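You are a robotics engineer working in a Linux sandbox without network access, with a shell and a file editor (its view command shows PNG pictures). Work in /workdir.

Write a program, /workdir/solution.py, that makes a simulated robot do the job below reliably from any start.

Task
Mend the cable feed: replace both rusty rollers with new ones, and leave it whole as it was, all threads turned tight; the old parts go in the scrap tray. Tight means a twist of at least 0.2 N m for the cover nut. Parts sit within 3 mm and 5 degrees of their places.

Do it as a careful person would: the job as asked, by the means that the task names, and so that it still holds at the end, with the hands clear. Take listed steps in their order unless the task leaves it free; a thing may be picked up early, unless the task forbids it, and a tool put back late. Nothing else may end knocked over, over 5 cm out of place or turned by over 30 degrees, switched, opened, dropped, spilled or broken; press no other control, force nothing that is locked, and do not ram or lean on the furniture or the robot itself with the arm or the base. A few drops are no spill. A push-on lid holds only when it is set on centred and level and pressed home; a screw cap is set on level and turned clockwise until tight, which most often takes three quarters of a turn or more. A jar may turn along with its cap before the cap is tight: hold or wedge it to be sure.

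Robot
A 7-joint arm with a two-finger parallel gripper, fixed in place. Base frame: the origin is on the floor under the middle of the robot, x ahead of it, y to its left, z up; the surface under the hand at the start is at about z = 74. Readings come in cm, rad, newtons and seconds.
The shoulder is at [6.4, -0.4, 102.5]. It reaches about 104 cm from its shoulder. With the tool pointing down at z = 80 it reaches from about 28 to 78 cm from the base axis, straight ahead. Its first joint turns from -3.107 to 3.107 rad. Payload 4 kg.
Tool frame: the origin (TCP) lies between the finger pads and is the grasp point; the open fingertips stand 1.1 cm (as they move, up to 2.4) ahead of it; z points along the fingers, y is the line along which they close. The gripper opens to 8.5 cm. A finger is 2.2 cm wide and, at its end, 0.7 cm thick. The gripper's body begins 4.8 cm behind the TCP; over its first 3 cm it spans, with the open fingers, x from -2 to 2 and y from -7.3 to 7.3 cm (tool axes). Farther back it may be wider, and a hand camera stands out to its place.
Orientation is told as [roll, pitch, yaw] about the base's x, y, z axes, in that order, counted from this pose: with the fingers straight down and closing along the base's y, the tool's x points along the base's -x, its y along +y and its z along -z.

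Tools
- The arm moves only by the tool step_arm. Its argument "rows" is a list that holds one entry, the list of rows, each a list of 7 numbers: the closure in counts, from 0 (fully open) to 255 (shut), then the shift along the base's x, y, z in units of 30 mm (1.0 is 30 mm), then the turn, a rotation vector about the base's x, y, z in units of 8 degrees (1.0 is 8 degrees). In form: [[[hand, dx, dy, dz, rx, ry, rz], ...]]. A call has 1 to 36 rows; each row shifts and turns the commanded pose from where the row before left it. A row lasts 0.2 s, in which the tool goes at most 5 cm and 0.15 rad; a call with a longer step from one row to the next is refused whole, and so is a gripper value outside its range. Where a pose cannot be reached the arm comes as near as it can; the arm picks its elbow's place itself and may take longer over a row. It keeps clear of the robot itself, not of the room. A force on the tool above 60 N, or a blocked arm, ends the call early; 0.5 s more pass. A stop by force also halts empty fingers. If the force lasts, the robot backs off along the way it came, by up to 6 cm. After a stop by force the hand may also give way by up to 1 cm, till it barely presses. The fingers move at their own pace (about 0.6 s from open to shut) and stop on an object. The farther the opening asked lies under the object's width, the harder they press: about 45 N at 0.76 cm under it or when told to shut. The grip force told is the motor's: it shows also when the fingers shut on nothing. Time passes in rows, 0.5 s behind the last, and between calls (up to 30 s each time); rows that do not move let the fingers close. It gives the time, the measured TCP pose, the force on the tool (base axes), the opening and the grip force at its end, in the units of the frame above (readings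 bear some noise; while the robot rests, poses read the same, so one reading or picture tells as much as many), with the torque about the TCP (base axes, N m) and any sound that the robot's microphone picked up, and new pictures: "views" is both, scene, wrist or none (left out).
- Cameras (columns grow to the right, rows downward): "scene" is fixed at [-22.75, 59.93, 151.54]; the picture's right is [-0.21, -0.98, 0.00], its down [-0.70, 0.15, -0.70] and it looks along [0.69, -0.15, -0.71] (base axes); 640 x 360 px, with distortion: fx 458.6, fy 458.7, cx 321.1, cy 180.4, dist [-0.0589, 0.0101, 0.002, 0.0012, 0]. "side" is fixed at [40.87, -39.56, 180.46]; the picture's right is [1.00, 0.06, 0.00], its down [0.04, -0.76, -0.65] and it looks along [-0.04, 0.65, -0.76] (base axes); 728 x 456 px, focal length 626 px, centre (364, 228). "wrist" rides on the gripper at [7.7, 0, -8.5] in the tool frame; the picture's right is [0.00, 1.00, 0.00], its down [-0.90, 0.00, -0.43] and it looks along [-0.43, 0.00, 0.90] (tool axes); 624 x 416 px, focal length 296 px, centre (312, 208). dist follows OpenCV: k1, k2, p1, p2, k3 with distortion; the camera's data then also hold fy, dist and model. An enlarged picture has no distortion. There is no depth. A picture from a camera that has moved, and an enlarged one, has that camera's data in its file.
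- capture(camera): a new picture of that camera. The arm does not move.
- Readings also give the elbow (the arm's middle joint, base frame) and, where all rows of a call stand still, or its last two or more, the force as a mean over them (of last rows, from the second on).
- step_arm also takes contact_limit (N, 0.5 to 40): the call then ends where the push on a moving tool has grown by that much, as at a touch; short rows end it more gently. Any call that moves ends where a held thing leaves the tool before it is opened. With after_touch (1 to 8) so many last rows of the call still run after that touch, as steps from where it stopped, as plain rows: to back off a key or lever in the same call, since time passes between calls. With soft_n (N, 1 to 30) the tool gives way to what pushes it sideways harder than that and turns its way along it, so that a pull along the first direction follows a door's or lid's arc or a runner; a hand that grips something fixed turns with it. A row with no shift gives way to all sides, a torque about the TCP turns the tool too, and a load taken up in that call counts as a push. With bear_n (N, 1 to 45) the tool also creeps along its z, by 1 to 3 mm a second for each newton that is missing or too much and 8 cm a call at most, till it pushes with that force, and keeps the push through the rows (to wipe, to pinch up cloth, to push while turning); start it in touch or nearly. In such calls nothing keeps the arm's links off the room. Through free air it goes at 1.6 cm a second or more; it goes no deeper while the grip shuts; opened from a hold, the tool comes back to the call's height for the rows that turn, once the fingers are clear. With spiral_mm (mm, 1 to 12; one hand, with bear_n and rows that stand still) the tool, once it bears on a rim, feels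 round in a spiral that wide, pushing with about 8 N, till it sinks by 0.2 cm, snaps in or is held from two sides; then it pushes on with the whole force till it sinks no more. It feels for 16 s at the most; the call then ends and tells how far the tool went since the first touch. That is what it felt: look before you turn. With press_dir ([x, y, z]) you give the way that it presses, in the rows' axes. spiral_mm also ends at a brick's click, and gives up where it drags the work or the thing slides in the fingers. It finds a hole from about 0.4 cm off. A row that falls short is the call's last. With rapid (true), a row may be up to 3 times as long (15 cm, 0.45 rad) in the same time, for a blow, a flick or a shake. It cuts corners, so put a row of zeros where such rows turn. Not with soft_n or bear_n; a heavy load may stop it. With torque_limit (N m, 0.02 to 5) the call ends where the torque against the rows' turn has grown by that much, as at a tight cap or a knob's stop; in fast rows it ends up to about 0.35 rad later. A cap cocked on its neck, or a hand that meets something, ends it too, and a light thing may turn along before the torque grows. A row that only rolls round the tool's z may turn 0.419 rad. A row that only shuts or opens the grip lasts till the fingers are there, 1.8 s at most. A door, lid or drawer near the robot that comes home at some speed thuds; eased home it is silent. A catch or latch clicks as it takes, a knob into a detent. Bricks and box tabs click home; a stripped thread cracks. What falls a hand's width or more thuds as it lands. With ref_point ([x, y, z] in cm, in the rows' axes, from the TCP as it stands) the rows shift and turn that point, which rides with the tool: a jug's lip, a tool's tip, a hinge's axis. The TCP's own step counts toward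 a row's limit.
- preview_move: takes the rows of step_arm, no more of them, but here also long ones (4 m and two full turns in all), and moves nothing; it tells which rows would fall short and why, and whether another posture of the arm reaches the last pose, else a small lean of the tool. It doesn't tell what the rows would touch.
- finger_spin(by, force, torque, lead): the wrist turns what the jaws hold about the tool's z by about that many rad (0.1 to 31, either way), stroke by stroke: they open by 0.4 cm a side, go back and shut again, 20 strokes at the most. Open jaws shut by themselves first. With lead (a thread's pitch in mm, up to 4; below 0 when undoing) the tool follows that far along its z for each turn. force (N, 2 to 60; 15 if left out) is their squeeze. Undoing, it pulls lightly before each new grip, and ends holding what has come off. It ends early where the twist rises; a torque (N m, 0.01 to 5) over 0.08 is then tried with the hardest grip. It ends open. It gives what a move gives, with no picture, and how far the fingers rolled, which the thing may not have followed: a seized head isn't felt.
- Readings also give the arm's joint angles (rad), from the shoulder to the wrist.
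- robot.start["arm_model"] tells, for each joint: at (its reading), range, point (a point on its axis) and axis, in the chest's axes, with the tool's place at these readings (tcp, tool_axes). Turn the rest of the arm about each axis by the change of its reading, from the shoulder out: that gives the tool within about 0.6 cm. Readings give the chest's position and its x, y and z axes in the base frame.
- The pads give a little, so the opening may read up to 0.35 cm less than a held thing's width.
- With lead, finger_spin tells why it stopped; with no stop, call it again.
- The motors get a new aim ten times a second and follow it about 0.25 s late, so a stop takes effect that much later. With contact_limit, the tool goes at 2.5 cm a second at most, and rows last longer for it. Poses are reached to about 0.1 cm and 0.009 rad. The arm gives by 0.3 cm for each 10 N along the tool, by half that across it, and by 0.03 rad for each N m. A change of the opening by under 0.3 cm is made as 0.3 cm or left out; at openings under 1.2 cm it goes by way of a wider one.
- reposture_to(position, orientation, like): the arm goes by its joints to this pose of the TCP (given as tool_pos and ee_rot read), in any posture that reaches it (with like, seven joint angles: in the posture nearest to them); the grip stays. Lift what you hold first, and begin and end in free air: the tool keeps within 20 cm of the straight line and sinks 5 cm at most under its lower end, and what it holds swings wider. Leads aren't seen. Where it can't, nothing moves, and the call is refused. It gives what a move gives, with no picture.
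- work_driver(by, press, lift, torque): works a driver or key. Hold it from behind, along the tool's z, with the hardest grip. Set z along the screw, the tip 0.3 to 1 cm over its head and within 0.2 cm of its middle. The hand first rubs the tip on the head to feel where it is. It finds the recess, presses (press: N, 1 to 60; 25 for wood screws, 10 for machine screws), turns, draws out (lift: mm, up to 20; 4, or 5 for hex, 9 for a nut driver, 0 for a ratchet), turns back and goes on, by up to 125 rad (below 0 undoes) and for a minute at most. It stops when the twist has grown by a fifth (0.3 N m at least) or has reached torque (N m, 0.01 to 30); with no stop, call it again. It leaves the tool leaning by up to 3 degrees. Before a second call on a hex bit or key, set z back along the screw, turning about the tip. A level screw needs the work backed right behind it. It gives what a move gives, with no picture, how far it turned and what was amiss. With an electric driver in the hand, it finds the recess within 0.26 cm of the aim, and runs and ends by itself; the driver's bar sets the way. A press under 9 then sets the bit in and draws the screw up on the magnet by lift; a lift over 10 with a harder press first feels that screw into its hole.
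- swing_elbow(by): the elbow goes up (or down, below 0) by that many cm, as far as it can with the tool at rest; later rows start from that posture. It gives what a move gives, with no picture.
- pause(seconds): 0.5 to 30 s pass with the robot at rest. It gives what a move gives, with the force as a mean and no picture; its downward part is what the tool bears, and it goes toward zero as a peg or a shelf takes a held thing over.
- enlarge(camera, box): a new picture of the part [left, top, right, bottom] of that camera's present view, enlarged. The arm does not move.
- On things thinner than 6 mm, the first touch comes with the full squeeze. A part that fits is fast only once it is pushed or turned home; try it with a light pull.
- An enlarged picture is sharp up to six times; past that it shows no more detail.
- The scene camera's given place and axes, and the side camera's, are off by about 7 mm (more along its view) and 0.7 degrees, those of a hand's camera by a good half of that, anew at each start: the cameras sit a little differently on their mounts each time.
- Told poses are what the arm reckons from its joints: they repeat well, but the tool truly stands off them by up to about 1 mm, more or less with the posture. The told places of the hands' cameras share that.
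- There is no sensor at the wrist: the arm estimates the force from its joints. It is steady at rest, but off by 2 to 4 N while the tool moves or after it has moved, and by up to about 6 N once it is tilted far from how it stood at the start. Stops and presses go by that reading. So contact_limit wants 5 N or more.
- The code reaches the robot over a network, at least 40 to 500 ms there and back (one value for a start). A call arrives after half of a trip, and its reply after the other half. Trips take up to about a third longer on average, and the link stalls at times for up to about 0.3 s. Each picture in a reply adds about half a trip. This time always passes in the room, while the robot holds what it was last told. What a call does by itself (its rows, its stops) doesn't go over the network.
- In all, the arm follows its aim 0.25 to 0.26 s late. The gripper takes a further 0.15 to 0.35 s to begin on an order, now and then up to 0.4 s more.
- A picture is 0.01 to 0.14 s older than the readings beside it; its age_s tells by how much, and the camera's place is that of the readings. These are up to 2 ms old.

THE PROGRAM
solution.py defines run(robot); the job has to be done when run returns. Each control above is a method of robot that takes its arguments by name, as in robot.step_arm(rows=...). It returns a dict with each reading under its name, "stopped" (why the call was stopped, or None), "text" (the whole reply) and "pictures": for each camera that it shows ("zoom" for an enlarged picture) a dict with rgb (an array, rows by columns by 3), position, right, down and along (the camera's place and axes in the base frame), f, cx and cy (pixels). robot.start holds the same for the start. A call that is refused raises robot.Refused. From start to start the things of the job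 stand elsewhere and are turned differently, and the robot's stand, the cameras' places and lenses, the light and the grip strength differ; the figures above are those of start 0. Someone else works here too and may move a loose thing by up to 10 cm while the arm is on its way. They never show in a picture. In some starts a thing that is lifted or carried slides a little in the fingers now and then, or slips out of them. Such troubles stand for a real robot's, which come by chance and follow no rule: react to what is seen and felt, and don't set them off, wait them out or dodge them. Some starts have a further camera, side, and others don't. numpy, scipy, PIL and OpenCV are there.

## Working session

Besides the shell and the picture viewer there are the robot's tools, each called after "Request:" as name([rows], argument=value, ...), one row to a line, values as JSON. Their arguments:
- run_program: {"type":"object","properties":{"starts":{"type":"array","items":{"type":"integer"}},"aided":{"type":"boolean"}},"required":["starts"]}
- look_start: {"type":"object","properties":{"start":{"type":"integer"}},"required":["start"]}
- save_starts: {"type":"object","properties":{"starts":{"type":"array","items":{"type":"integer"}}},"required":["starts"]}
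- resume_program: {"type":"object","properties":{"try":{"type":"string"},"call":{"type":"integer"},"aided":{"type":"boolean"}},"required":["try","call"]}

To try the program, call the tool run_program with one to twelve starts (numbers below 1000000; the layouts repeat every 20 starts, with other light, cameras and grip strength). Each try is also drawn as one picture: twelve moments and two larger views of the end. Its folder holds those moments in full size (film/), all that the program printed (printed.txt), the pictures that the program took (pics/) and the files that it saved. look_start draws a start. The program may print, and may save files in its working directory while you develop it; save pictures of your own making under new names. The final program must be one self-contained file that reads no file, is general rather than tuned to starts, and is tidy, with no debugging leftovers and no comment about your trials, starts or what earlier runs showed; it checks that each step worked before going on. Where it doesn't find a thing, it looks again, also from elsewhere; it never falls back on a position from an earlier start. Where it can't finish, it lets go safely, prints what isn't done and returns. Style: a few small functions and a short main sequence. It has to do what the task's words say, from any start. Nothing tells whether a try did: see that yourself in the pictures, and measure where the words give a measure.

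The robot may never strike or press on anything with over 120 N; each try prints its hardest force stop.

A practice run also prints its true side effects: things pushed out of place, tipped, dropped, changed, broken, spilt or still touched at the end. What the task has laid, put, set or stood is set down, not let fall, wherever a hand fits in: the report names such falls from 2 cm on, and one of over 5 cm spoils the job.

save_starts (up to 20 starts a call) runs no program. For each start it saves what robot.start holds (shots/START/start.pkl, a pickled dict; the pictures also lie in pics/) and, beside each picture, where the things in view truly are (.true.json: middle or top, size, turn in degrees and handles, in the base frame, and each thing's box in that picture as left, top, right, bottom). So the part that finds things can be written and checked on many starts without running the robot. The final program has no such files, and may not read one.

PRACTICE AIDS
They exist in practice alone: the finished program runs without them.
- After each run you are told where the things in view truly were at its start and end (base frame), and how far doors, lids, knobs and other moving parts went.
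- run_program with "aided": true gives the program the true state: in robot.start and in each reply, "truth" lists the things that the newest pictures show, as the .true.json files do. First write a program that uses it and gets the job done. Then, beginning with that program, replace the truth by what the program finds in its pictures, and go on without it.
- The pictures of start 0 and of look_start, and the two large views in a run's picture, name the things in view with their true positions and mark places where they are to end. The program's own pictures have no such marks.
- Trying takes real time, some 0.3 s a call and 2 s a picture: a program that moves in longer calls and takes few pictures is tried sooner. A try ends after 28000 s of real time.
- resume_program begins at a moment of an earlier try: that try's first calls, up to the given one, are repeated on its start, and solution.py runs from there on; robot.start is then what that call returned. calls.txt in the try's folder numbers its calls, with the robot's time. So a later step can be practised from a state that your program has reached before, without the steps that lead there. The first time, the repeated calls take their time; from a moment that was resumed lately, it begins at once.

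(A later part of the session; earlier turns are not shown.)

View /workdir/tmp/m.png

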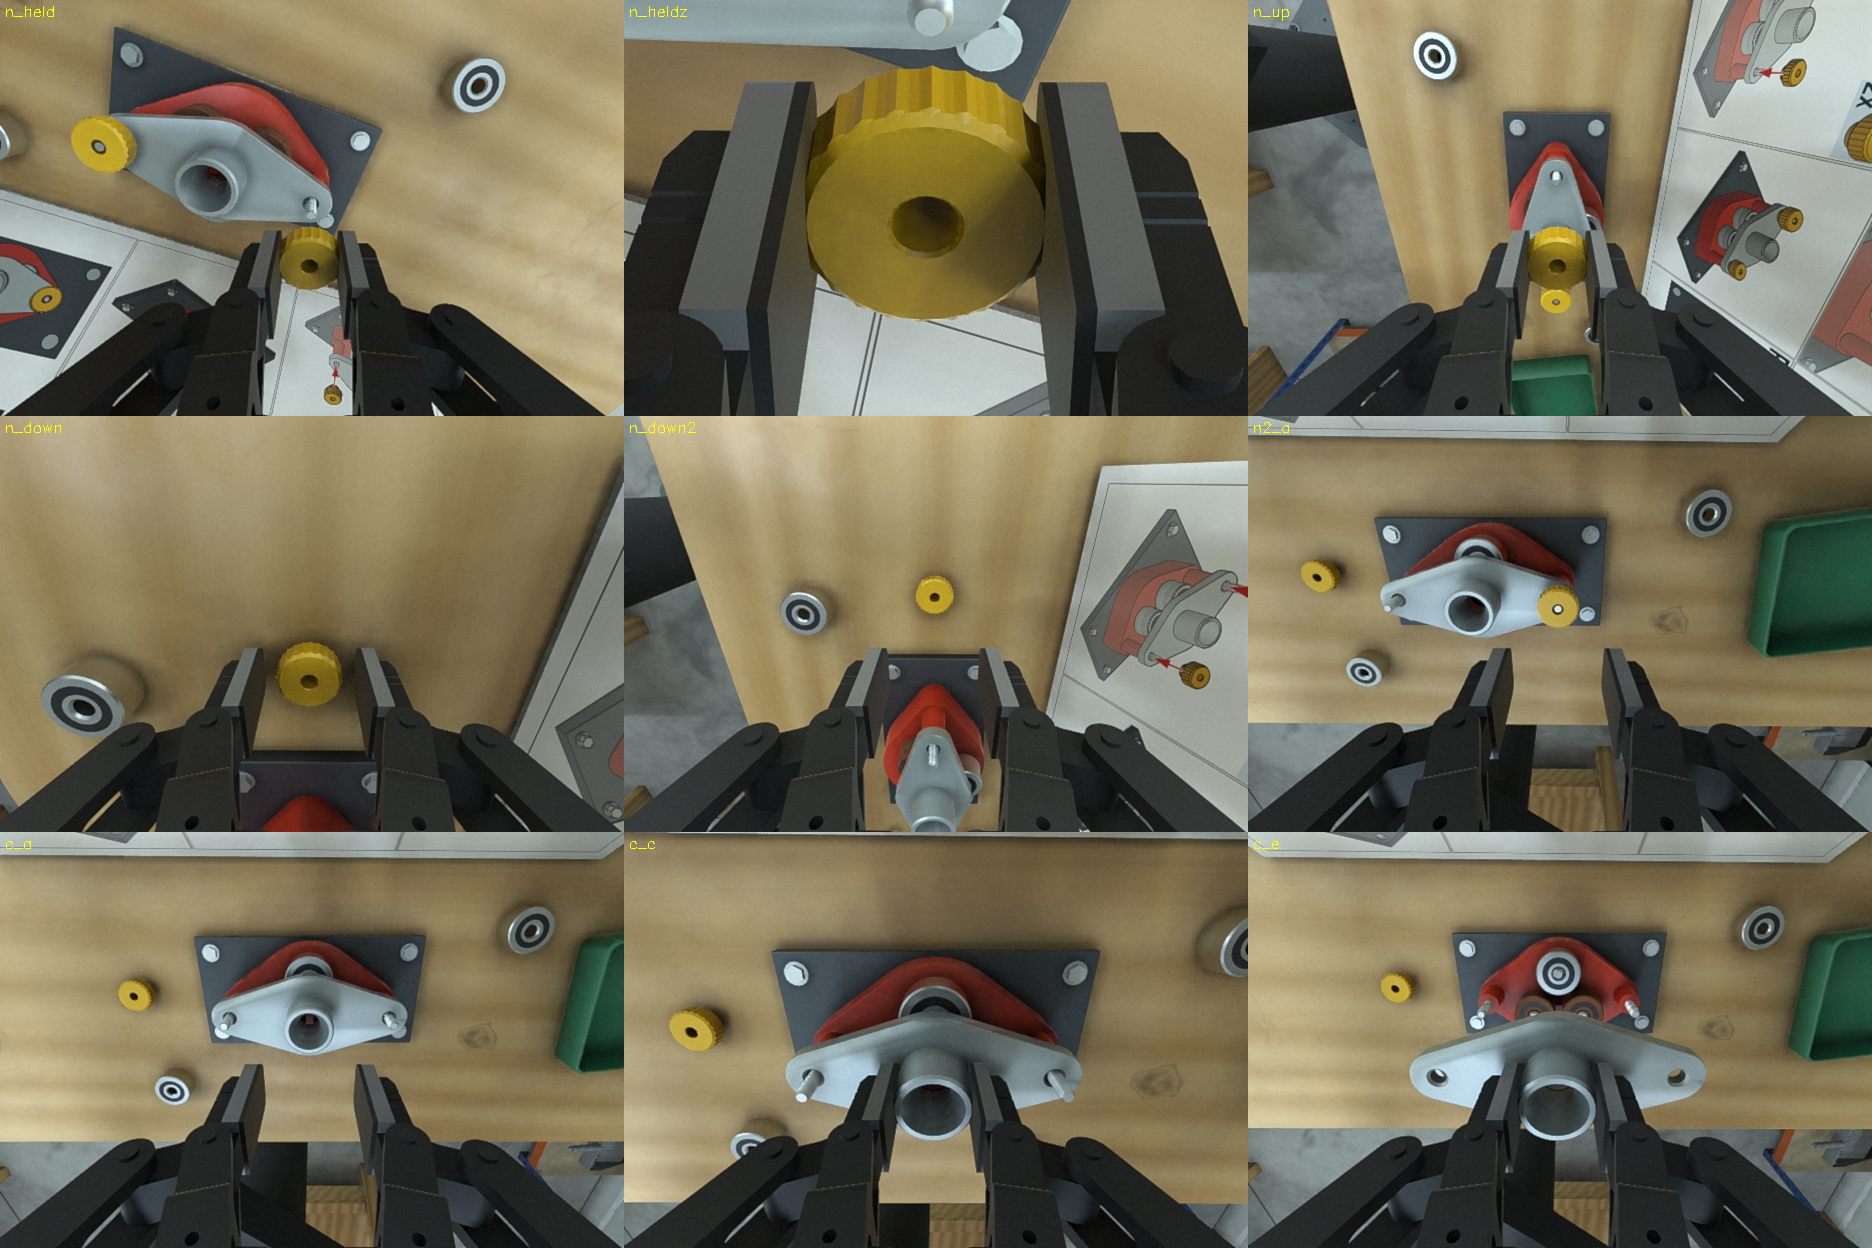

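```bash
cd /workdir; cat > dev/lib.py <<'EOF'
import numpy as np, cv2, pickle
from scipy.spatial.transform import Rotation as Rot
R0=np.diag([-1.,1,-1])
def down(yaw,lean=0.0):
    return Rot.from_euler('z',yaw,degrees=True).as_matrix()@Rot.from_euler('y',lean,degrees=True).as_matrix()@R0
def counts(w): return float(np.clip((8.5-w)/8.5*255,0,255))
class Arm:
    def __init__(s,robot,grip=0,yaw=None):
        s.robot=robot; s.grip=grip; s.n=0; s.upd(robot.start,'start'); s.cmd=s.pos.copy()
        s.yaw=np.degrees(robot.start['ee_rot'][2]) if yaw is None else yaw
        s.cR=s.R
    def upd(s,r,tag=''):
        s.r=r
        if 'tool_pos' in r:
            s.pos=np.array(r['tool_pos']); s.R=Rot.from_euler('xyz',r['ee_rot']).as_matrix()@R0
            extra=[l[:90] for l in r['text'].split('\n') if l.split(':')[0] not in ('time','tool_pos','ee_rot','force','moment','width','finger_force','joint angles','elbow','chest position','chest axes') and not l.startswith('joints allow')]
            j=r['joint angles']
            print(s.n,tag,'t',r['time'],r['tool_pos'],r['ee_rot'],'F',r['force'],'M',r['moment'][2],'w',r['width'],r['finger_force'],'j',j[2],j[6],extra)
        s.n+=1
        return r
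    def sync(s):
        s.cmd=s.pos.copy(); s.cR=s.R; y=np.degrees(s.r['ee_rot'][2]); s.yaw+=(y-s.yaw+180)%360-180
    def run(s,rows,tag,**kw):
        for i in range(0,len(rows),36):
            part=rows[i:i+36]
            r=s.upd(s.robot.step_arm(rows=[part],**kw),tag)
            for w in part:
                s.cmd=s.cmd+np.array(w[1:4])*3; s.cR=Rot.from_rotvec(np.radians(np.array(w[4:])*8)).as_matrix()@s.cR; s.yaw+=w[6]*8
            if r['stopped'] or 'bear_n' in kw or 'soft_n' in kw: s.sync()
            if r['stopped']: break
        return r
    def move(s,pos,yaw=None,step=4.0,tag='move',rest=0,**kw):
        yaw=s.yaw if yaw is None else yaw
        d=np.array(pos,float)-s.cmd; dy=yaw-s.yaw
        tilt=Rot.from_matrix(down(s.yaw)@s.cR.T).as_rotvec()
        n=int(max(1,np.ceil(np.linalg.norm(d)/step),np.ceil(abs(dy)/8)))
        rows=[[s.grip,*(d/n/3),0,0,dy/n/8] for _ in range(n)]
        if np.linalg.norm(tilt)>1e-4: rows=[[s.grip,0,0,0,*(np.degrees(tilt)/8)]]+rows
        return s.run(rows+[[s.grip,0,0,0,0,0,0]]*rest,tag,**kw)
    def roll(s,dy,dz=0,rate=23,tag='roll',**kw):
        n=int(np.ceil(abs(dy)/rate))
        return s.run([[s.grip,0,0,dz/n/3,0,0,dy/n/8]]*n,tag,**kw)
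    def hand(s,c,n=1,**kw):
        s.grip=c
        return s.run([[c,0,0,0,0,0,0]]*n,'hand %.0f'%c,**kw)
    def shot(s,name,box=None,cam='wrist'):
        r=s.robot.capture(camera=cam) if box is None else s.robot.enlarge(camera=cam,box=box)
        p=r['pictures'][cam if box is None else 'zoom']; s.n+=1
        p['tool_pos']=s.pos; p['tool_R']=s.R; p['truth']=r.get('truth'); p['width']=s.r.get('width')
        pickle.dump(p,open(name+'.pkl','wb')); cv2.imwrite(name+'.png',p['rgb'][:,:,::-1])
        return p
def things(r,name): return [np.array(t['centre']) for t in r['truth'] if t['name']==name]
def show(p,name): print('   ',[(t['centre'],t['yaw'],t['tilt']) for t in p['truth'] if t['name']==name])
EOF
cat > dev/e4.py <<'EOF'
def run(robot):
    a=Arm(robot)
    c=things(robot.start,'feed cover')[0][:2]; u=np.array([1,-1])/2**.5; v=np.array([1,1])/2**.5
    P=lambda x,y,z: np.array([*(c+x*u+y*v),z])
    a.move(P(0,-5,108),-135,rest=1); a.shot('o1')
    a.move(P(0,-5,108),-45,rest=1); a.shot('o2')
    a.move(P(0,-5,108),-225,rest=1); a.shot('o3')
    a.hand(255)
    for i,(x,y,z,yaw) in enumerate([(0,0,88,-225),(0,0,88,-135),(0,0,88,-45),(0,0,88,15),(0,0,95,-135),(-5.2,0,87,-135),(5.2,0,87,-135)]):
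        a.move(P(x,y,z),yaw,rest=1); print('   want',P(x,y,z).round(2)); a.shot('k%d'%i); a.shot('kz%d'%i,[156,104,468,312])
    a.hand(counts(3.4))
    for k,x in enumerate((5.2,-5.2)):
        b=np.degrees(np.arctan2(P(x,0,0)[1],P(x,0,0)[0]-6))
        a.move(P(x,0,87),b-180-140)
        a.move(P(x,0,82.8),step=1.5,rest=1); print('   want',P(x,0,82.8).round(2))
        for i in range(8):
            a.hand(255)
            try: a.roll(280,280/3600)
            except robot.Refused as e:
                print(e); a.roll(280); a.move(a.cmd+[0,0,280/3600])
            if i<7:
                a.hand(counts(3.3)); a.roll(-280)
        a.move(a.cmd+[0,0,2],step=0.4,contact_limit=10)
        show(a.shot('n%d_held'%k),'cover nut')
        a.move(P(x,0,87),-135)
        a.shot('n%d_heldz'%k,[234,210,390,314])
        spot=[(6,-10),(-14,0)][k]
        a.move(P(*spot,87)); a.move(P(*spot,77.2),step=3)
        a.move(P(*spot,76),step=0.2,contact_limit=6)
        a.hand(counts(3.4)); a.move(P(*spot,87))
    a.hand(counts(4.4))
    a.move(P(0,0,87),-135); a.shot('c_a')
    a.move(P(0,0,82.8),step=1.5,rest=1); a.hand(255)
    a.move(P(0,0,87),step=0.7); a.shot('c_held'); a.shot('c_heldz',[130,150,494,392])
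    a.move(P(16,-7,87)); a.move(P(16,-7,78),step=3); a.move(P(16,-7,76.6),step=0.2,contact_limit=6)
    a.hand(counts(4.6)); a.move(P(16,-7,87)); a.shot('c_down')
    a.move(P(0,0,87)); a.shot('open'); a.shot('openz',[208,100,416,239])
EOF
cat dev/lib.py dev/e4.py > solution.py
```

```text
(no output)
```

Request:
run_program(starts=[8,28], aided=true)

```text
start 8: the program ran to its end; ended at 268 s after 128 calls; force stops 0; side effects: none; picture: runs/006_start8/film.png
truly, at the start (base frame, cm): feed roller middle [47.1, 33.0, 78.2], turned -45.0 degrees; feed roller middle [30.2, 34.2, 74.8], turned 176.0 degrees; feed roller middle [60.3, 23.6, 74.8], turned -12.0 degrees; feed cover middle [45.6, 31.5, 80.9], turned -45.0 degrees; cover nut middle [41.9, 35.2, 80.9], turned -45.0 degrees; cover nut middle [49.3, 27.8, 80.9], turned -45.0 degrees; rusty roller middle [43.5, 32.0, 78.2], turned -45.0 degrees; rusty roller middle [46.2, 29.4, 78.2], turned -45.0 degrees; scrap top [65.6, 11.2, 74.4], turned -37.0 degrees; scrap tray middle [65.6, 11.2, 75.4], turned -37.0 degrees
truly, at the end (base frame, cm): feed roller middle [47.1, 33.0, 78.2], turned -45.0 degrees; feed roller middle [30.2, 34.2, 74.8], turned 176.0 degrees; feed roller middle [60.3, 23.6, 74.8], turned -12.0 degrees; feed cover middle [45.6, 31.5, 80.9], turned -45.0 degrees; cover nut middle [41.9, 35.2, 80.9], turned -45.0 degrees; cover nut middle [49.3, 27.8, 80.9], turned -45.0 degrees; rusty roller middle [43.5, 32.0, 78.2], turned -45.0 degrees; rusty roller middle [46.2, 29.4, 78.2], turned -45.0 degrees; scrap top [65.6, 11.2, 74.4], turned -37.0 degrees; leaflet middle [58.6, 45.7, 87.3], turned -46.0 degrees; scrap tray middle [65.6, 11.2, 75.4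], turned -37.0 degrees
[44.88, 12.54, 85.52] [0.014, 0.0, -2.098] F [1.0, 0.9, -1.2] M -0.14 w 0.0 43.0 j -1.018 -0.01 []
    [([41.9, 35.2, 80.9], -45.0, 0), ([49.3, 27.8, 80.9], -45.0, 0)]
105 move t 238.2 [44.87, 12.59, 87.11] [0.003, -0.005, 1.752] F [0.1, 1.2, -0.9] M -0.21 w 0.0 44.0 j -0.4 -1.939 []
107 move t 239.8 [38.59, 18.79, 87.08] [0.007, -0.002, 1.755] F [0.1, 1.1, 0.7] M -0.32 w 0.0 43.1 j -0.401 -2.142 []
108 move t 241.4 [38.64, 18.73, 77.28] [0.011, -0.004, 1.754] F [0.9, 0.9, -0.5] M -0.05 w 0.0 43.4 j -0.295 -2.262 []
109 move t 243.4 [38.67, 18.78, 76.38] [0.009, -0.004, 1.756] F [1.3, 1.6, 0.2] M -0.05 w 0.0 43.0 j -0.276 -2.267 ['stopped in row 6: the force on the tool changed by as much as was asked; the commanded pos']
110 hand 153 t 244.7 [38.67, 18.77, 76.37] [0.009, -0.004, 1.756] F [0.6, 1.9, -0.8] M -0.11 w 3.41 0.2 j -0.276 -2.267 ['mean force: [0.73, 1.75, -0.37]']
111 move t 246.9 [35.67, 41.45, 87.05] [0.002, 0.004, 1.756] F [0.8, 1.0, -0.5] M -0.18 w 3.41 0.1 j -0.33 -2.534 []
112 hand 123 t 248.1 [35.67, 41.35, 87.07] [0.002, 0.002, 1.756] F [-0.2, 0.6, -1.9] M -0.17 w 4.39 0.0 j -0.333 -2.534 ['mean force: [-0.18, 0.56, -1.69]']
113 move t 251.9 [45.64, 31.49, 87.06] [0.002, 0.003, -2.356] F [0.7, 0.7, -1.4] M -0.23 w 4.39 0.0 j -0.892 -0.436 []
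115 move t 253.5 [45.61, 31.49, 82.81] [0.002, 0.004, -2.359] F [0.2, 1.6, -1.4] M -0.25 w 4.39 0.2 j -0.838 -0.475 []
116 hand 255 t 255.2 [45.61, 31.49, 82.84] [0.002, 0.004, -2.359] F [0.1, 1.5, -0.9] M -0.24 w 3.0 53.3 j -0.838 -0.475 ['mean force: [0.13, 1.59, -1.05]']
117 move t 257.2 [45.61, 31.47, 87.03] [0.003, 0.006, -2.359] F [1.4, 1.0, -1.0] M -0.2 w 0.0 43.1 j -0.892 -0.443 ['stopped in row 7: the held thing left the tool; the commanded pose is now the measured one']
120 move t 259.5 [51.93, 15.16, 86.99] [-0.002, 0.005, -2.36] F [-0.3, 0.4, -0.9] M -0.26 w 0.0 43.7 j -0.923 -0.119 []
121 move t 260.7 [51.94, 15.27, 78.01] [0.0, 0.0, -2.36] F [0.0, 0.9, 0.1] M -0.07 w 0.0 43.2 j -0.812 -0.22 []
122 move t 262.9 [51.95, 15.23, 76.61] [0.0, 0.0, -2.361] F [-0.2, 0.9, -0.9] M 0.02 w 0.0 43.5 j -0.789 -0.234 []
123 hand 117 t 264.3 [51.95, 15.23, 76.61] [0.0, 0.0, -2.361] F [-0.2, 0.9, -0.9] M 0.03 w 4.56 0.0 j -0.789 -0.236 ['mean force: [-0.22, 0.9, -0.9]']
124 move t 265.7 [51.95, 15.2, 87.0] [0.002, 0.002, -2.36] F [0.3, 1.8, -1.0] M -0.15 w 4.56 0.1 j -0.929 -0.126 []
126 move t 267.5 [45.59, 31.54, 86.94] [0.003, -0.002, -2.362] F [0.1, 1.1, -1.6] M -0.08 w 4.56 0.1 j -0.874 -0.433 []

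start 28: the program ran to its end; ended at 292 s after 128 calls; force stops 0; side effects: none; picture: runs/006_start28/film.png
truly, at the start (base frame, cm): feed roller middle [47.1, 33.0, 78.2], turned -45.0 degrees; feed roller middle [30.2, 34.2, 74.8], turned 176.0 degrees; feed roller middle [60.3, 23.6, 74.8], turned -12.0 degrees; feed cover middle [45.6, 31.5, 80.9], turned -45.0 degrees; cover nut middle [41.9, 35.2, 80.9], turned -45.0 degrees; cover nut middle [49.3, 27.8, 80.9], turned -45.0 degrees; rusty roller middle [43.5, 32.0, 78.2], turned -45.0 degrees; rusty roller middle [46.2, 29.4, 78.2], turned -45.0 degrees; scrap top [65.6, 11.2, 74.4], turned -37.0 degrees; scrap tray middle [65.6, 11.2, 75.4], turned -37.0 degrees
truly, at the end (base frame, cm): feed roller middle [47.1, 33.0, 78.2], turned -45.0 degrees; feed roller middle [30.2, 34.2, 74.8], turned 176.0 degrees; feed roller middle [60.3, 23.6, 74.8], turned -12.0 degrees; feed cover middle [45.6, 31.5, 80.9], turned -45.0 degrees; cover nut middle [41.9, 35.2, 80.9], turned -45.0 degrees; cover nut middle [49.3, 27.8, 80.9], turned -45.0 degrees; rusty roller middle [43.5, 32.0, 78.2], turned -45.0 degrees; rusty roller middle [46.2, 29.4, 78.2], turned -45.0 degrees; scrap top [65.6, 11.2, 74.4], turned -37.0 degrees; leaflet middle [58.6, 45.7, 87.3], turned -46.0 degrees; scrap tray middle [65.6, 11.2, 75.4], turned -37.0 degrees
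48.68, 12.03, 84.16] [0.005, -0.003, -2.009] F [0.4, -0.7, -0.7] M 0.01 w 0.0 35.4 j -0.984 0.138 []
    [([41.9, 35.2, 80.9], -45.0, 0), ([49.3, 27.8, 80.9], -45.0, 0)]
105 move t 259.0 [48.74, 12.07, 85.81] [0.007, -0.009, 1.838] F [-0.6, 0.0, -0.2] M -0.09 w 0.0 35.2 j -0.374 -1.813 []
107 move t 260.8 [42.48, 18.26, 85.76] [0.005, -0.005, 1.839] F [-0.7, 0.4, 0.2] M 0.18 w 0.0 35.1 j -0.391 -2.014 []
108 move t 262.4 [42.41, 18.32, 76.4] [0.005, -0.002, 1.84] F [-2.0, -0.8, 12.7] M 0.09 w 0.0 35.1 j -0.284 -2.112 []
109 move t 263.8 [42.41, 18.3, 76.41] [0.005, -0.004, 1.841] F [-0.6, -0.1, 2.0] M 0.1 w 0.0 35.2 j -0.286 -2.105 ['stopped in row 3: the force on the tool changed by as much as was asked; the commanded pos']
110 hand 153 t 265.3 [42.45, 18.28, 76.41] [0.005, -0.005, 1.841] F [0.8, -0.4, 0.5] M 0.08 w 3.4 0.0 j -0.286 -2.105 ['mean force: [0.45, -0.6, 0.46]']
111 move t 267.7 [35.76, 41.39, 86.98] [-0.004, 0.003, 1.841] F [0.7, -0.1, -0.9] M -0.03 w 3.4 0.0 j -0.311 -2.442 []
112 hand 123 t 268.9 [35.75, 41.37, 86.95] [-0.004, 0.002, 1.84] F [0.0, -0.6, -0.5] M -0.02 w 4.4 0.1 j -0.312 -2.44 ['mean force: [-0.03, -0.54, -0.48]']
113 move t 272.7 [45.68, 31.46, 86.96] [0.002, 0.0, -2.353] F [-0.5, 0.2, -0.3] M 0.1 w 4.4 0.0 j -0.873 -0.421 []
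115 move t 274.7 [45.7, 31.52, 82.73] [0.002, 0.0, -2.356] F [1.1, 0.2, -0.5] M 0.18 w 4.4 0.1 j -0.82 -0.456 []
116 hand 255 t 277.0 [45.7, 31.53, 82.76] [0.002, 0.002, -2.356] F [0.3, 0.8, -0.5] M 0.06 w 3.0 44.2 j -0.82 -0.457 ['mean force: [0.84, 0.29, -0.36]']
117 move t 279.1 [45.62, 31.59, 86.99] [0.005, 0.004, -2.354] F [0.1, 0.1, -0.1] M 0.09 w 0.0 31.5 j -0.873 -0.428 ['stopped in row 7: the held thing left the tool; the commanded pose is now the measured one']
120 move t 282.0 [51.98, 15.21, 86.99] [-0.003, 0.0, -2.354] F [0.0, -0.3, -0.9] M 0.14 w 0.0 31.3 j -0.901 -0.096 []
121 move t 283.3 [51.95, 15.26, 77.99] [-0.002, -0.003, -2.355] F [0.6, 0.7, -0.4] M 0.21 w 0.0 31.3 j -0.798 -0.202 []
122 move t 285.7 [52.0, 15.26, 76.55] [-0.002, -0.003, -2.355] F [0.7, -0.3, -0.4] M 0.28 w 0.0 31.1 j -0.775 -0.215 []
123 hand 117 t 287.3 [52.01, 15.25, 76.56] [-0.002, -0.002, -2.355] F [0.8, -0.2, -0.4] M 0.28 w 4.6 0.0 j -0.775 -0.215 ['mean force: [0.72, -0.23, -0.4]']
124 move t 288.8 [51.96, 15.28, 86.99] [0.0, -0.002, -2.356] F [0.9, 1.0, 0.1] M -0.1 w 4.6 0.1 j -0.911 -0.11 []
126 move t 291.0 [45.62, 31.48, 86.89] [0.002, -0.005, -2.356] F [0.2, -1.5, 0.1] M 0.1 w 4.6 0.1 j -0.862 -0.419 []
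```

```bash
cd /workdir; ls runs; cut -c1-170 runs/006_start8/printed.txt | head -75
```

```text
002_start8
003_start8
004_start8
005_start8
006_start28
006_start8
0 start t 0.0 [48.03, -7.28, 101.99] [0.0, -0.002, 0.0] F [0.0, 0.0, 0.0] M 0.0 w 8.52 0.1 j 1.477 -2.314 []
1 move t 2.4 [45.71, 6.22, 104.18] [0.0, 0.0, -0.901] F [0.5, 0.8, 0.2] M -0.13 w 8.52 0.1 j 2.15 -3.061 ['out of reach, approached as far as the arm can: row 8 (row 8: j
3 move t 5.8 [45.77, 6.12, 104.22] [0.005, 0.0, 0.67] F [0.7, 0.6, -0.3] M -0.13 w 8.52 0.0 j 1.728 -1.827 []
5 move t 9.0 [45.7, 6.04, 104.21] [0.003, 0.0, -0.906] F [0.1, 1.1, 0.1] M -0.1 w 8.52 0.1 j 2.154 -3.058 ['out of reach, approached as far as the arm can: row 12 (row 12
7 hand 255 t 10.8 [45.69, 6.04, 104.19] [0.003, -0.002, -0.908] F [0.4, 0.7, 0.2] M -0.09 w 0.0 30.3 j 2.154 -3.06 ['mean force: [0.33, 0.74, 0.3]']
8 move t 12.8 [48.76, 9.07, 86.38] [0.003, 0.002, -0.897] F [0.6, 0.8, 0.2] M -0.1 w 0.0 30.5 j 2.079 -3.06 ['out of reach, approached as far as the arm can: row 6 (row 6
   want [45.6 31.5 88. ]
11 move t 16.4 [48.74, 9.13, 86.45] [0.005, 0.003, 0.67] F [0.6, -0.1, -0.7] M -0.21 w 0.0 30.4 j 1.723 -1.607 []
   want [45.6 31.5 88. ]
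14 move t 20.0 [48.74, 9.03, 86.43] [0.006, -0.001, 2.241] F [0.5, 1.2, -0.3] M -0.02 w 0.0 30.3 j 1.524 -0.134 []
   want [45.6 31.5 88. ]
17 move t 22.8 [48.71, 9.05, 86.42] [0.005, -0.004, -2.995] F [0.6, 0.3, 0.4] M -0.16 w 0.0 30.4 j 1.344 0.808 []
   want [45.6 31.5 88. ]
20 move t 27.8 [48.75, 9.13, 93.49] [0.004, 0.002, 0.673] F [-0.4, 1.1, -0.4] M -0.23 w 0.0 29.8 j 1.813 -1.655 []
   want [45.6 31.5 95. ]
23 move t 29.6 [44.98, 12.75, 85.44] [0.002, 0.002, 0.674] F [-0.1, 0.8, -0.7] M -0.19 w 0.0 30.1 j 1.751 -1.637 []
   want [41.92 35.18 87.  ]
26 move t 31.5 [52.39, 5.41, 85.46] [0.004, 0.002, 0.674] F [-0.8, -0.1, -1.1] M -0.13 w 0.0 30.5 j 1.674 -1.573 []
   want [49.28 27.82 87.  ]
29 hand 153 t 33.1 [52.37, 5.43, 85.48] [0.002, 0.002, 0.674] F [-0.8, 0.0, -0.9] M -0.13 w 3.41 0.1 j 1.676 -1.573 ['mean force: [-0.83, 0.01, -0.98]']
30 move t 36.7 [52.32, 5.29, 85.46] [0.005, -0.005, -0.911] F [0.2, 0.4, 0.4] M -0.1 w 3.41 0.0 j 2.065 -3.061 ['out of reach, approached as far as the arm can: row 13 (r
31 move t 37.9 [52.28, 5.29, 81.97] [0.005, -0.003, -0.909] F [-0.1, 0.3, -0.2] M -0.21 w 3.41 0.0 j 2.047 -3.065 ['out of reach, approached as far as the arm can: row 3 
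   want [49.28 27.82 82.8 ]
32 hand 255 t 39.1 [52.29, 5.26, 81.99] [0.011, 0.0, -0.909] F [-0.7, 0.6, 0.1] M -0.21 w 0.0 43.2 j 2.046 -3.061 ['mean force: [-0.53, 0.56, 0.0]']
33 roll t 44.2 [52.25, 5.27, 82.01] [0.009, 0.002, -2.304] F [0.6, -0.1, 0.3] M -0.17 w 0.0 43.6 j -1.145 -0.12 []
34 hand 156 t 46.3 [52.22, 5.27, 82.11] [0.009, 0.002, -2.304] F [0.3, -0.7, 0.0] M -0.15 w 3.29 0.1 j -1.147 -0.119 ['mean force: [0.49, -0.22, 0.29]']
35 roll t 51.3 [52.21, 5.31, 82.09] [0.005, -0.007, -0.902] F [0.5, -0.1, 0.4] M -0.14 w 3.29 0.1 j 1.957 -3.06 []
36 hand 255 t 52.5 [52.24, 5.28, 82.07] [0.01, -0.002, -0.907] F [-0.1, 0.4, -0.3] M -0.12 w 0.0 43.9 j 1.951 -3.06 ['mean force: [0.01, 0.34, -0.05]']
37 roll t 57.1 [52.26, 5.27, 82.24] [0.012, 0.002, -2.302] F [0.5, 0.8, 0.6] M -0.23 w 0.0 43.0 j -0.864 0.058 []
38 hand 156 t 58.3 [52.25, 5.25, 82.23] [0.012, 0.002, -2.304] F [0.2, 0.7, 0.6] M -0.23 w 3.29 0.1 j -0.862 0.058 ['mean force: [0.34, 0.77, 0.62]']
39 roll t 63.7 [52.24, 5.32, 82.2] [0.009, -0.004, -0.902] F [0.0, 0.7, 0.0] M -0.22 w 3.29 0.2 j 1.957 -3.058 []
40 hand 255 t 64.9 [52.25, 5.32, 82.19] [0.005, -0.002, -0.902] F [0.6, 0.7, -0.4] M -0.24 w 0.0 43.2 j 1.957 -3.06 ['mean force: [0.44, 0.73, -0.33]']
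41 roll t 69.2 [52.35, 5.19, 82.32] [0.012, 0.0, -2.302] F [0.3, 0.8, -0.8] M -0.09 w 0.0 42.8 j -0.953 0.002 []
42 hand 156 t 70.4 [52.31, 5.2, 82.39] [0.01, 0.0, -2.306] F [0.6, 0.9, -0.9] M -0.15 w 3.29 0.1 j -0.951 0.002 ['mean force: [0.55, 0.98, -0.81]']
43 roll t 75.1 [52.32, 5.21, 82.38] [0.009, -0.007, -0.904] F [-0.7, -0.7, -0.6] M -0.12 w 3.29 0.0 j 1.962 -3.06 []
44 hand 255 t 76.3 [52.28, 5.28, 82.32] [0.009, -0.005, -0.902] F [-1.0, -0.8, -0.4] M -0.14 w 0.0 43.7 j 1.958 -3.058 ['mean force: [-1.03, -0.86, -0.45]']
45 roll t 80.7 [52.29, 5.22, 82.49] [0.012, -0.003, -2.3] F [1.0, 1.3, -0.4] M -0.12 w 0.0 42.9 j -0.922 0.026 []
46 hand 156 t 82.1 [52.27, 5.23, 82.46] [0.012, -0.004, -2.304] F [1.3, 1.4, -0.5] M -0.12 w 3.29 0.0 j -0.918 0.024 ['mean force: [1.18, 1.42, -0.53]']
47 roll t 87.3 [52.21, 5.23, 82.5] [0.003, -0.002, -0.906] F [0.2, 1.3, -0.1] M -0.18 w 3.29 0.0 j 1.958 -3.061 []
48 hand 255 t 88.8 [52.21, 5.23, 82.46] [0.005, 0.0, -0.904] F [0.0, 1.2, -0.1] M -0.2 w 0.0 43.2 j 1.957 -3.06 ['mean force: [-0.04, 1.21, -0.07]']
49 roll t 93.3 [52.26, 5.27, 82.56] [0.01, 0.0, -2.304] F [-0.1, 0.5, -0.9] M -0.15 w 0.0 42.9 j -0.901 0.04 []
50 hand 156 t 94.7 [52.27, 5.28, 82.61] [0.01, 0.0, -2.304] F [0.4, 0.4, -0.6] M -0.14 w 3.29 0.0 j -0.901 0.042 ['mean force: [0.37, 0.43, -0.61]']
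51 roll t 99.5 [52.31, 5.25, 82.63] [0.003, -0.003, -0.904] F [1.0, 0.3, -0.3] M -0.14 w 3.29 0.0 j 1.96 -3.061 []
52 hand 255 t 100.7 [52.29, 5.25, 82.59] [0.005, -0.002, -0.902] F [1.1, 0.7, 0.3] M -0.12 w 0.0 43.5 j 1.958 -3.06 ['mean force: [1.04, 0.7, 0.22]']
53 roll t 105.1 [52.29, 5.19, 82.76] [0.014, -0.004, -2.304] F [0.6, 0.2, -1.2] M -0.13 w 0.0 43.3 j -0.911 0.035 []
54 hand 156 t 106.3 [52.29, 5.21, 82.75] [0.012, -0.003, -2.305] F [0.5, 0.6, -0.3] M -0.1 w 3.29 0.1 j -0.909 0.033 ['mean force: [0.37, 0.56, -0.32]']
55 roll t 111.2 [52.28, 5.27, 82.72] [0.007, -0.007, -0.908] F [1.2, 1.0, -0.8] M -0.07 w 3.29 0.0 j 1.96 -3.063 []
56 hand 255 t 112.4 [52.28, 5.3, 82.73] [0.011, -0.003, -0.91] F [1.2, 1.2, 0.2] M -0.04 w 0.0 43.1 j 1.957 -3.063 ['mean force: [1.28, 1.16, 0.1]']
57 roll t 116.8 [52.3, 5.22, 82.85] [0.012, -0.002, -2.3] F [-0.4, -0.1, -0.4] M -0.17 w 0.0 43.1 j -0.911 0.04 []
58 hand 156 t 118.2 [52.29, 5.22, 82.83] [0.012, -0.002, -2.304] F [-0.4, 0.0, -0.6] M -0.16 w 3.29 0.0 j -0.909 0.04 ['mean force: [-0.33, -0.1, -0.57]']
59 roll t 123.2 [52.26, 5.24, 82.89] [0.007, -0.009, -0.904] F [0.4, 0.2, 0.1] M -0.21 w 3.29 0.0 j 1.96 -3.06 []
60 hand 255 t 124.4 [52.21, 5.27, 82.84] [0.011, -0.003, -0.906] F [0.3, 1.1, 0.0] M -0.19 w 0.0 43.5 j 1.957 -3.058 ['mean force: [0.29, 0.93, -0.08]']
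61 roll t 128.8 [52.29, 5.2, 83.01] [0.007, -0.004, -2.3] F [0.7, 0.5, -0.4] M 0.02 w 0.0 43.7 j -0.918 0.047 []
62 move t 130.4 [52.29, 5.3, 85.02] [0.007, -0.003, -2.306] F [0.3, 1.7, -1.1] M -0.06 w 0.0 43.6 j -0.939 0.068 []
    [([41.9, 35.2, 80.9], -45.0, 0), ([49.3, 27.8, 80.9], -45.0, 0)]
64 move t 134.4 [52.29, 5.21, 86.63] [0.003, -0.002, 1.749] F [-0.1, 0.3, -0.2] M -0.14 w 0.0 43.3 j -0.386 -1.745 []
66 move t 135.9 [45.68, -2.46, 86.66] [0.007, -0.002, 1.751] F [-0.3, 0.9, -0.4] M -0.11 w 0.0 43.5 j -0.412 -1.588 []
67 move t 137.5 [45.7, -2.41, 76.78] [0.011, 0.0, 1.752] F [-0.3, 1.0, -0.3] M -0.14 w 0.0 43.3 j -0.278 -1.672 []
68 move t 139.3 [45.77, -2.46, 75.61] [0.011, 0.0, 1.752] F [0.1, 0.5, 0.0] M -0.14 w 0.0 43.3 j -0.278 -1.703 []
69 hand 153 t 140.5 [45.76, -2.46, 75.61] [0.011, 0.0, 1.752] F [0.0, 0.5, -0.1] M -0.14 w 3.41 0.0 j -0.278 -1.703 ['mean force: [0.05, 0.5, -0.03]']
70 move t 141.7 [45.75, -2.44, 86.64] [0.009, 0.002, 1.752] F [1.2, 0.6, -1.0] M -0.13 w 3.41 0.0 j -0.414 -1.593 []
71 move t 146.1 [44.89, 12.65, 86.64] [0.011, -0.002, -0.703] F [-0.1, 0.5, 0.1] M -0.26 w 3.41 0.1 j 1.663 -3.065 []
72 move t 147.5 [44.86, 12.54, 82.34] [0.007, 0.0, -0.7] F [0.2, 1.3, -0.9] M -0.17 w 3.41 0.1 j 1.581 -3.023 []
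   want [41.92 35.18 82.8 ]
73 hand 255 t 148.9 [44.84, 12.54, 82.39] [0.007, 0.0, -0.7] F [0.9, 0.8, -0.3] M -0.16 w 0.0 43.2 j 1.581 -3.023 ['mean force: [0.68, 0.89, -0.39]']
74 roll t 153.1 [44.95, 12.52, 82.55] [0.014, 0.002, -2.091] F [0.2, 1.0, -1.1] M -0.09 w 0.0 43.2 j -0.993 -0.077 []
75 hand 156 t 154.5 [44.87, 12.56, 82.55] [0.012, 0.002, -2.094] F [0.9, 1.3, -0.9] M -0.03 w 3.29 0.1 j -0.991 -0.077 ['mean force: [0.82, 1.26, -0.97]']
76 roll t 158.9 [44.85, 12.59, 82.54] [0.01, -0.001, -0.7] F [0.7, 0.7, -0.9] M -0.04 w 3.29 0.0 j 1.784 -2.946 []
77 hand 255 t 160.1 [44.84, 12.58, 82.54] [0.01, 0.0, -0.7] F [0.7, 0.7, -0.7] M -0.04 w 0.0 42.8 j 1.782 -2.946 ['mean force: [0.65, 0.74, -0.84]']
78 roll t 164.4 [44.92, 12.52, 82.68] [0.007, -0.004, -2.094] F [0.6, 1.9, -0.4] M -0.13 w 0.0 43.6 j -0.972 -0.052 []
79 hand 156 t 165.8 [44.9, 12.53, 82.66] [0.007, -0.004, -2.096] F [0.6, 2.0, -0.2] M -0.14 w 3.29 0.0 j -0.97 -0.054 ['mean force: [0.64, 1.87, -0.27]']
80 roll t 170.2 [44.87, 12.56, 82.67] [0.011, -0.004, -0.703] F [1.4, 0.5, -1.4] M -0.09 w 3.29 0.1 j 1.723 -2.972 []
81 hand 255 t 171.4 [44.86, 12.57, 82.66] [0.009, -0.005, -0.702] F [0.4, 1.3, -1.3] M -0.07 w 0.0 43.7 j 1.723 -2.972 ['mean force: [0.41, 1.27, -1.28]']
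82 roll t 175.7 [44.93, 12.47, 82.83] [0.012, -0.002, -2.1] F [0.7, 0.4, -0.1] M -0.13 w 0.0 43.5 j -0.93 -0.026 []
83 hand 156 t 177.2 [44.82, 12.54, 82.77] [0.013, 0.0, -2.094] F [0.7, 1.0, -0.4] M -0.12 w 3.29 0.0 j -0.929 -0.024 ['mean force: [0.64, 0.96, -0.4]']
```

```bash
cd /workdir; python3 -c "
import pickle,numpy as np
from scipy.spatial.transform import Rotation as Rot
R0=np.diag([-1.,1,-1])
for i in range(20):
    s=pickle.load(open(f'shots/{i}/start.pkl','rb')); p=s['pictures']['wrist']
    R=Rot.from_euler('xyz',s['ee_rot']).as_matrix()@R0
    print(i,s['joint angles'],(R.T@(p['position']-s['tool_pos'])).round(2),(R.T@p['along']).round(4),(R.T@p['right']).round(4))
"
python3 - <<'EOF'
import re
s=open('/workdir/dev/lib.py').read()
s=s.replace("""            if r['stopped']: break
""","""            if 'out of reach' in r['text']: raise SystemError(r['text'])
            if r['stopped']: break
""")
s=s.replace("def sync(s):","""def home(s,pos,yaw):
        b=np.arctan2(pos[1],pos[0]-6)
        s.upd(s.robot.reposture_to(position=list(map(float,pos)),orientation=[0,0,float(np.radians((yaw+180)%360-180))],like=[b,0.3,0,1.55,0,1.3,float(np.radians(yaw)-b+np.pi)]),'home')
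        s.yaw=yaw; s.sync()
    def sync(s):""")
open('/workdir/dev/lib.py','w').write(s)
s=open('/workdir/dev/e4.py').read()
s=s.replace("a.move(P(0,-5,108),-135,rest=1); a.shot('o1')","a.home(P(0,-5,108),-135); a.shot('o1')")
open('/workdir/dev/e4.py','w').write(s)
EOF
cat dev/lib.py dev/e4.py > solution.py; echo "    print('.'*1500)" >> solution.py
```

```text
0 [0.824, 0.274, -0.007, 1.562, 0.003, 1.304, 2.311] [ 7.56 -0.04 -8.46] [-4.295e-01  2.000e-04  9.031e-01] [ 2.e-04  1.e+00 -1.e-04]
1 [-0.728, 0.572, -1.501, 1.375, 0.576, 1.695, 2.463] [ 7.82 -0.07 -8.45] [-4.288e-01 -6.000e-04  9.035e-01] [0.e+00 1.e+00 7.e-04]
2 [1.314, 0.351, -0.084, 1.527, 0.033, 1.262, 1.74] [ 7.67  0.16 -8.47] [-0.4295 -0.001   0.903 ] [-1.e-03  1.e+00  6.e-04]
3 [2.096, -0.764, 1.382, 1.557, 0.757, 1.71, 2.491] [ 7.82 -0.15 -8.44] [-0.4307 -0.0018  0.9026] [-8.0e-04  1.0e+00  1.6e-03]
4 [1.613, 0.309, -0.141, 1.45, 0.045, 1.386, 1.386] [ 7.65  0.16 -8.46] [-0.4306  0.0018  0.9026] [ 2.7e-03  1.0e+00 -7.0e-04]
5 [0.789, 0.257, -0.019, 1.491, 0.005, 1.393, 2.334] [ 7.58  0.07 -8.45] [-0.4301  0.0015  0.9028] [-0.      1.     -0.0016]
6 [0.384, 0.473, -0.309, 1.278, 0.141, 1.412, 2.457] [ 7.58  0.12 -8.41] [-4.315e-01  6.000e-04  9.021e-01] [-8.0e-04  1.0e+00 -1.1e-03]
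7 [1.4, 0.122, -0.003, 1.606, 0.0, 1.414, 1.737] [ 7.64 -0.17 -8.45] [-4.297e-01  3.000e-04  9.030e-01] [1.9e-03 1.0e+00 7.0e-04]
8 [0.688, 0.637, 1.477, 1.606, -0.637, 1.487, -2.314] [ 7.8  -0.01 -8.44] [-4.291e-01  9.000e-04  9.032e-01] [ 1.9e-03  1.0e+00 -2.0e-04]
9 [0.627, 0.326, -0.145, 1.585, 0.049, 1.234, 2.361] [ 7.61  0.1  -8.45] [-4.307e-01  4.000e-04  9.025e-01] [-4.e-04  1.e+00 -6.e-04]
10 [-0.075, 0.271, -0.637, 1.375, 0.159, 1.546, 2.592] [ 7.71 -0.15 -8.44] [-4.301e-01 -6.000e-04  9.029e-01] [8.e-04 1.e+00 1.e-03]
11 [-0.401, 0.428, -1.075, 1.587, 0.384, 1.358, 2.423] [ 7.66  0.14 -8.45] [-0.4304 -0.0012  0.9026] [-1.e-03  1.e+00  8.e-04]
12 [1.408, 0.12, -0.026, 1.536, 0.002, 1.487, 1.707] [ 7.49  0.03 -8.48] [-0.4293  0.0011  0.9031] [-0.001   1.     -0.0019]
13 [-0.66, 0.447, -1.415, 1.604, 0.443, 1.473, 2.356] [ 7.58 -0.11 -8.42] [-4.310e-01  4.000e-04  9.024e-01] [ 7.e-04  1.e+00 -1.e-04]
14 [0.737, 0.26, -0.059, 1.513, 0.016, 1.368, 2.346] [ 7.55  0.04 -8.46] [-0.4303  0.0014  0.9027] [ 9.0e-04  1.0e+00 -1.1e-03]
15 [0.88, 0.283, 0.017, 1.573, -0.005, 1.286, 2.279] [ 7.52  0.01 -8.44] [-4.293e-01  8.000e-04  9.032e-01] [ 9.e-04  1.e+00 -5.e-04]
16 [0.901, 0.279, 0.021, 1.504, -0.007, 1.358, 2.26] [ 7.63 -0.12 -8.45] [-0.43    0.0016  0.9028] [ 9.0e-04  1.0e+00 -1.3e-03]
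17 [-0.506, 0.433, -1.121, 1.566, 0.394, 1.391, 2.491] [ 7.6   0.11 -8.44] [-4.304e-01 -1.000e-04  9.027e-01] [7.e-04 1.e+00 4.e-04]
18 [-0.75, 0.588, -1.517, 1.395, 0.592, 1.686, 2.464] [ 7.71  0.16 -8.49] [-0.4294  0.0012  0.9031] [ 8.e-04  1.e+00 -9.e-04]
19 [-0.665, 0.564, -1.143, 1.407, 0.51, 1.491, 2.684] [ 7.84  0.   -8.43] [-4.315e-01  5.000e-04  9.021e-01] [-7.e-04  1.e+00 -9.e-04]
```

Request:
run_program(starts=[8], aided=true)

```text
start 8: the program ran to its end; ended at 271 s after 128 calls; force stops 0; side effects: none; picture: runs/007_start8/film.png
truly, at the start (base frame, cm): feed roller middle [47.1, 33.0, 78.2], turned -45.0 degrees; feed roller middle [30.2, 34.2, 74.8], turned 176.0 degrees; feed roller middle [60.3, 23.6, 74.8], turned -12.0 degrees; feed cover middle [45.6, 31.5, 80.9], turned -45.0 degrees; cover nut middle [41.9, 35.2, 80.9], turned -45.0 degrees; cover nut middle [49.3, 27.8, 80.9], turned -45.0 degrees; rusty roller middle [43.5, 32.0, 78.2], turned -45.0 degrees; rusty roller middle [46.2, 29.4, 78.2], turned -45.0 degrees; scrap top [65.6, 11.2, 74.4], turned -37.0 degrees; scrap tray middle [65.6, 11.2, 75.4], turned -37.0 degrees
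truly, at the end (base frame, cm): feed roller middle [47.1, 33.0, 78.2], turned -45.0 degrees; feed roller middle [30.2, 34.2, 74.8], turned 176.0 degrees; feed roller middle [60.3, 23.6, 74.8], turned -12.0 degrees; feed cover middle [52.0, 15.2, 75.5], turned -45.0 degrees; cover nut middle [35.6, 41.3, 74.7], turned -105.0 degrees; cover nut middle [42.8, 20.2, 74.7], turned -91.0 degrees; rusty roller middle [43.5, 32.0, 78.2], turned -45.0 degrees; rusty roller middle [46.2, 29.4, 78.2], turned -45.0 degrees; scrap top [65.7, 11.2, 74.4], turned -37.0 degrees; leaflet middle [58.6, 45.7, 87.3], turned -46.0 degrees; scrap tray middle [65.7, 11.2, 75.4], turned -37.0 degrees
 -0.438 -0.202 ['mean force: [0.8, -0.58, -0.58]']
117 move t 260.8 [45.62, 31.44, 86.99] [0.002, 0.001, -2.36] F [0.4, 0.8, -1.6] M -0.17 w 3.0 53.8 j -0.487 -0.188 []
120 move t 262.8 [51.89, 15.27, 86.96] [0.0, 0.003, -2.358] F [0.2, 1.3, -1.4] M -0.05 w 3.0 53.5 j -0.489 0.159 []
121 move t 264.2 [52.0, 15.25, 78.01] [0.002, 0.003, -2.36] F [0.6, 1.8, -1.9] M -0.23 w 3.0 53.6 j -0.428 0.075 []
122 move t 266.2 [52.01, 15.25, 77.43] [0.002, 0.001, -2.36] F [-0.2, 1.6, -1.4] M -0.19 w 3.0 53.7 j -0.421 0.072 ['stopped in row 6: the force on the tool changed by as much as was asked; the commanded pos']
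123 hand 117 t 267.4 [52.01, 15.25, 77.43] [0.002, 0.001, -2.36] F [0.2, 1.5, -1.6] M -0.18 w 4.56 0.0 j -0.421 0.072 ['mean force: [0.01, 1.55, -1.6]']
124 move t 268.8 [51.88, 15.21, 87.04] [-0.002, 0.001, -2.358] F [0.3, 0.1, -1.6] M -0.19 w 4.56 0.2 j -0.501 0.155 []
126 move t 270.6 [45.54, 31.49, 87.0] [0.0, -0.001, -2.36] F [1.3, 0.9, -0.4] M -0.09 w 4.56 0.1 j -0.469 -0.176 []
............................................................................................................................................................................................................................................................................................................................................................................................................................................................................................................................................................................................................................................................................................................................................................................................................................................................................................................................................................................................................................................................................................................................................................................................................................................................................................................................................................................................................................................................................................................................................................
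```

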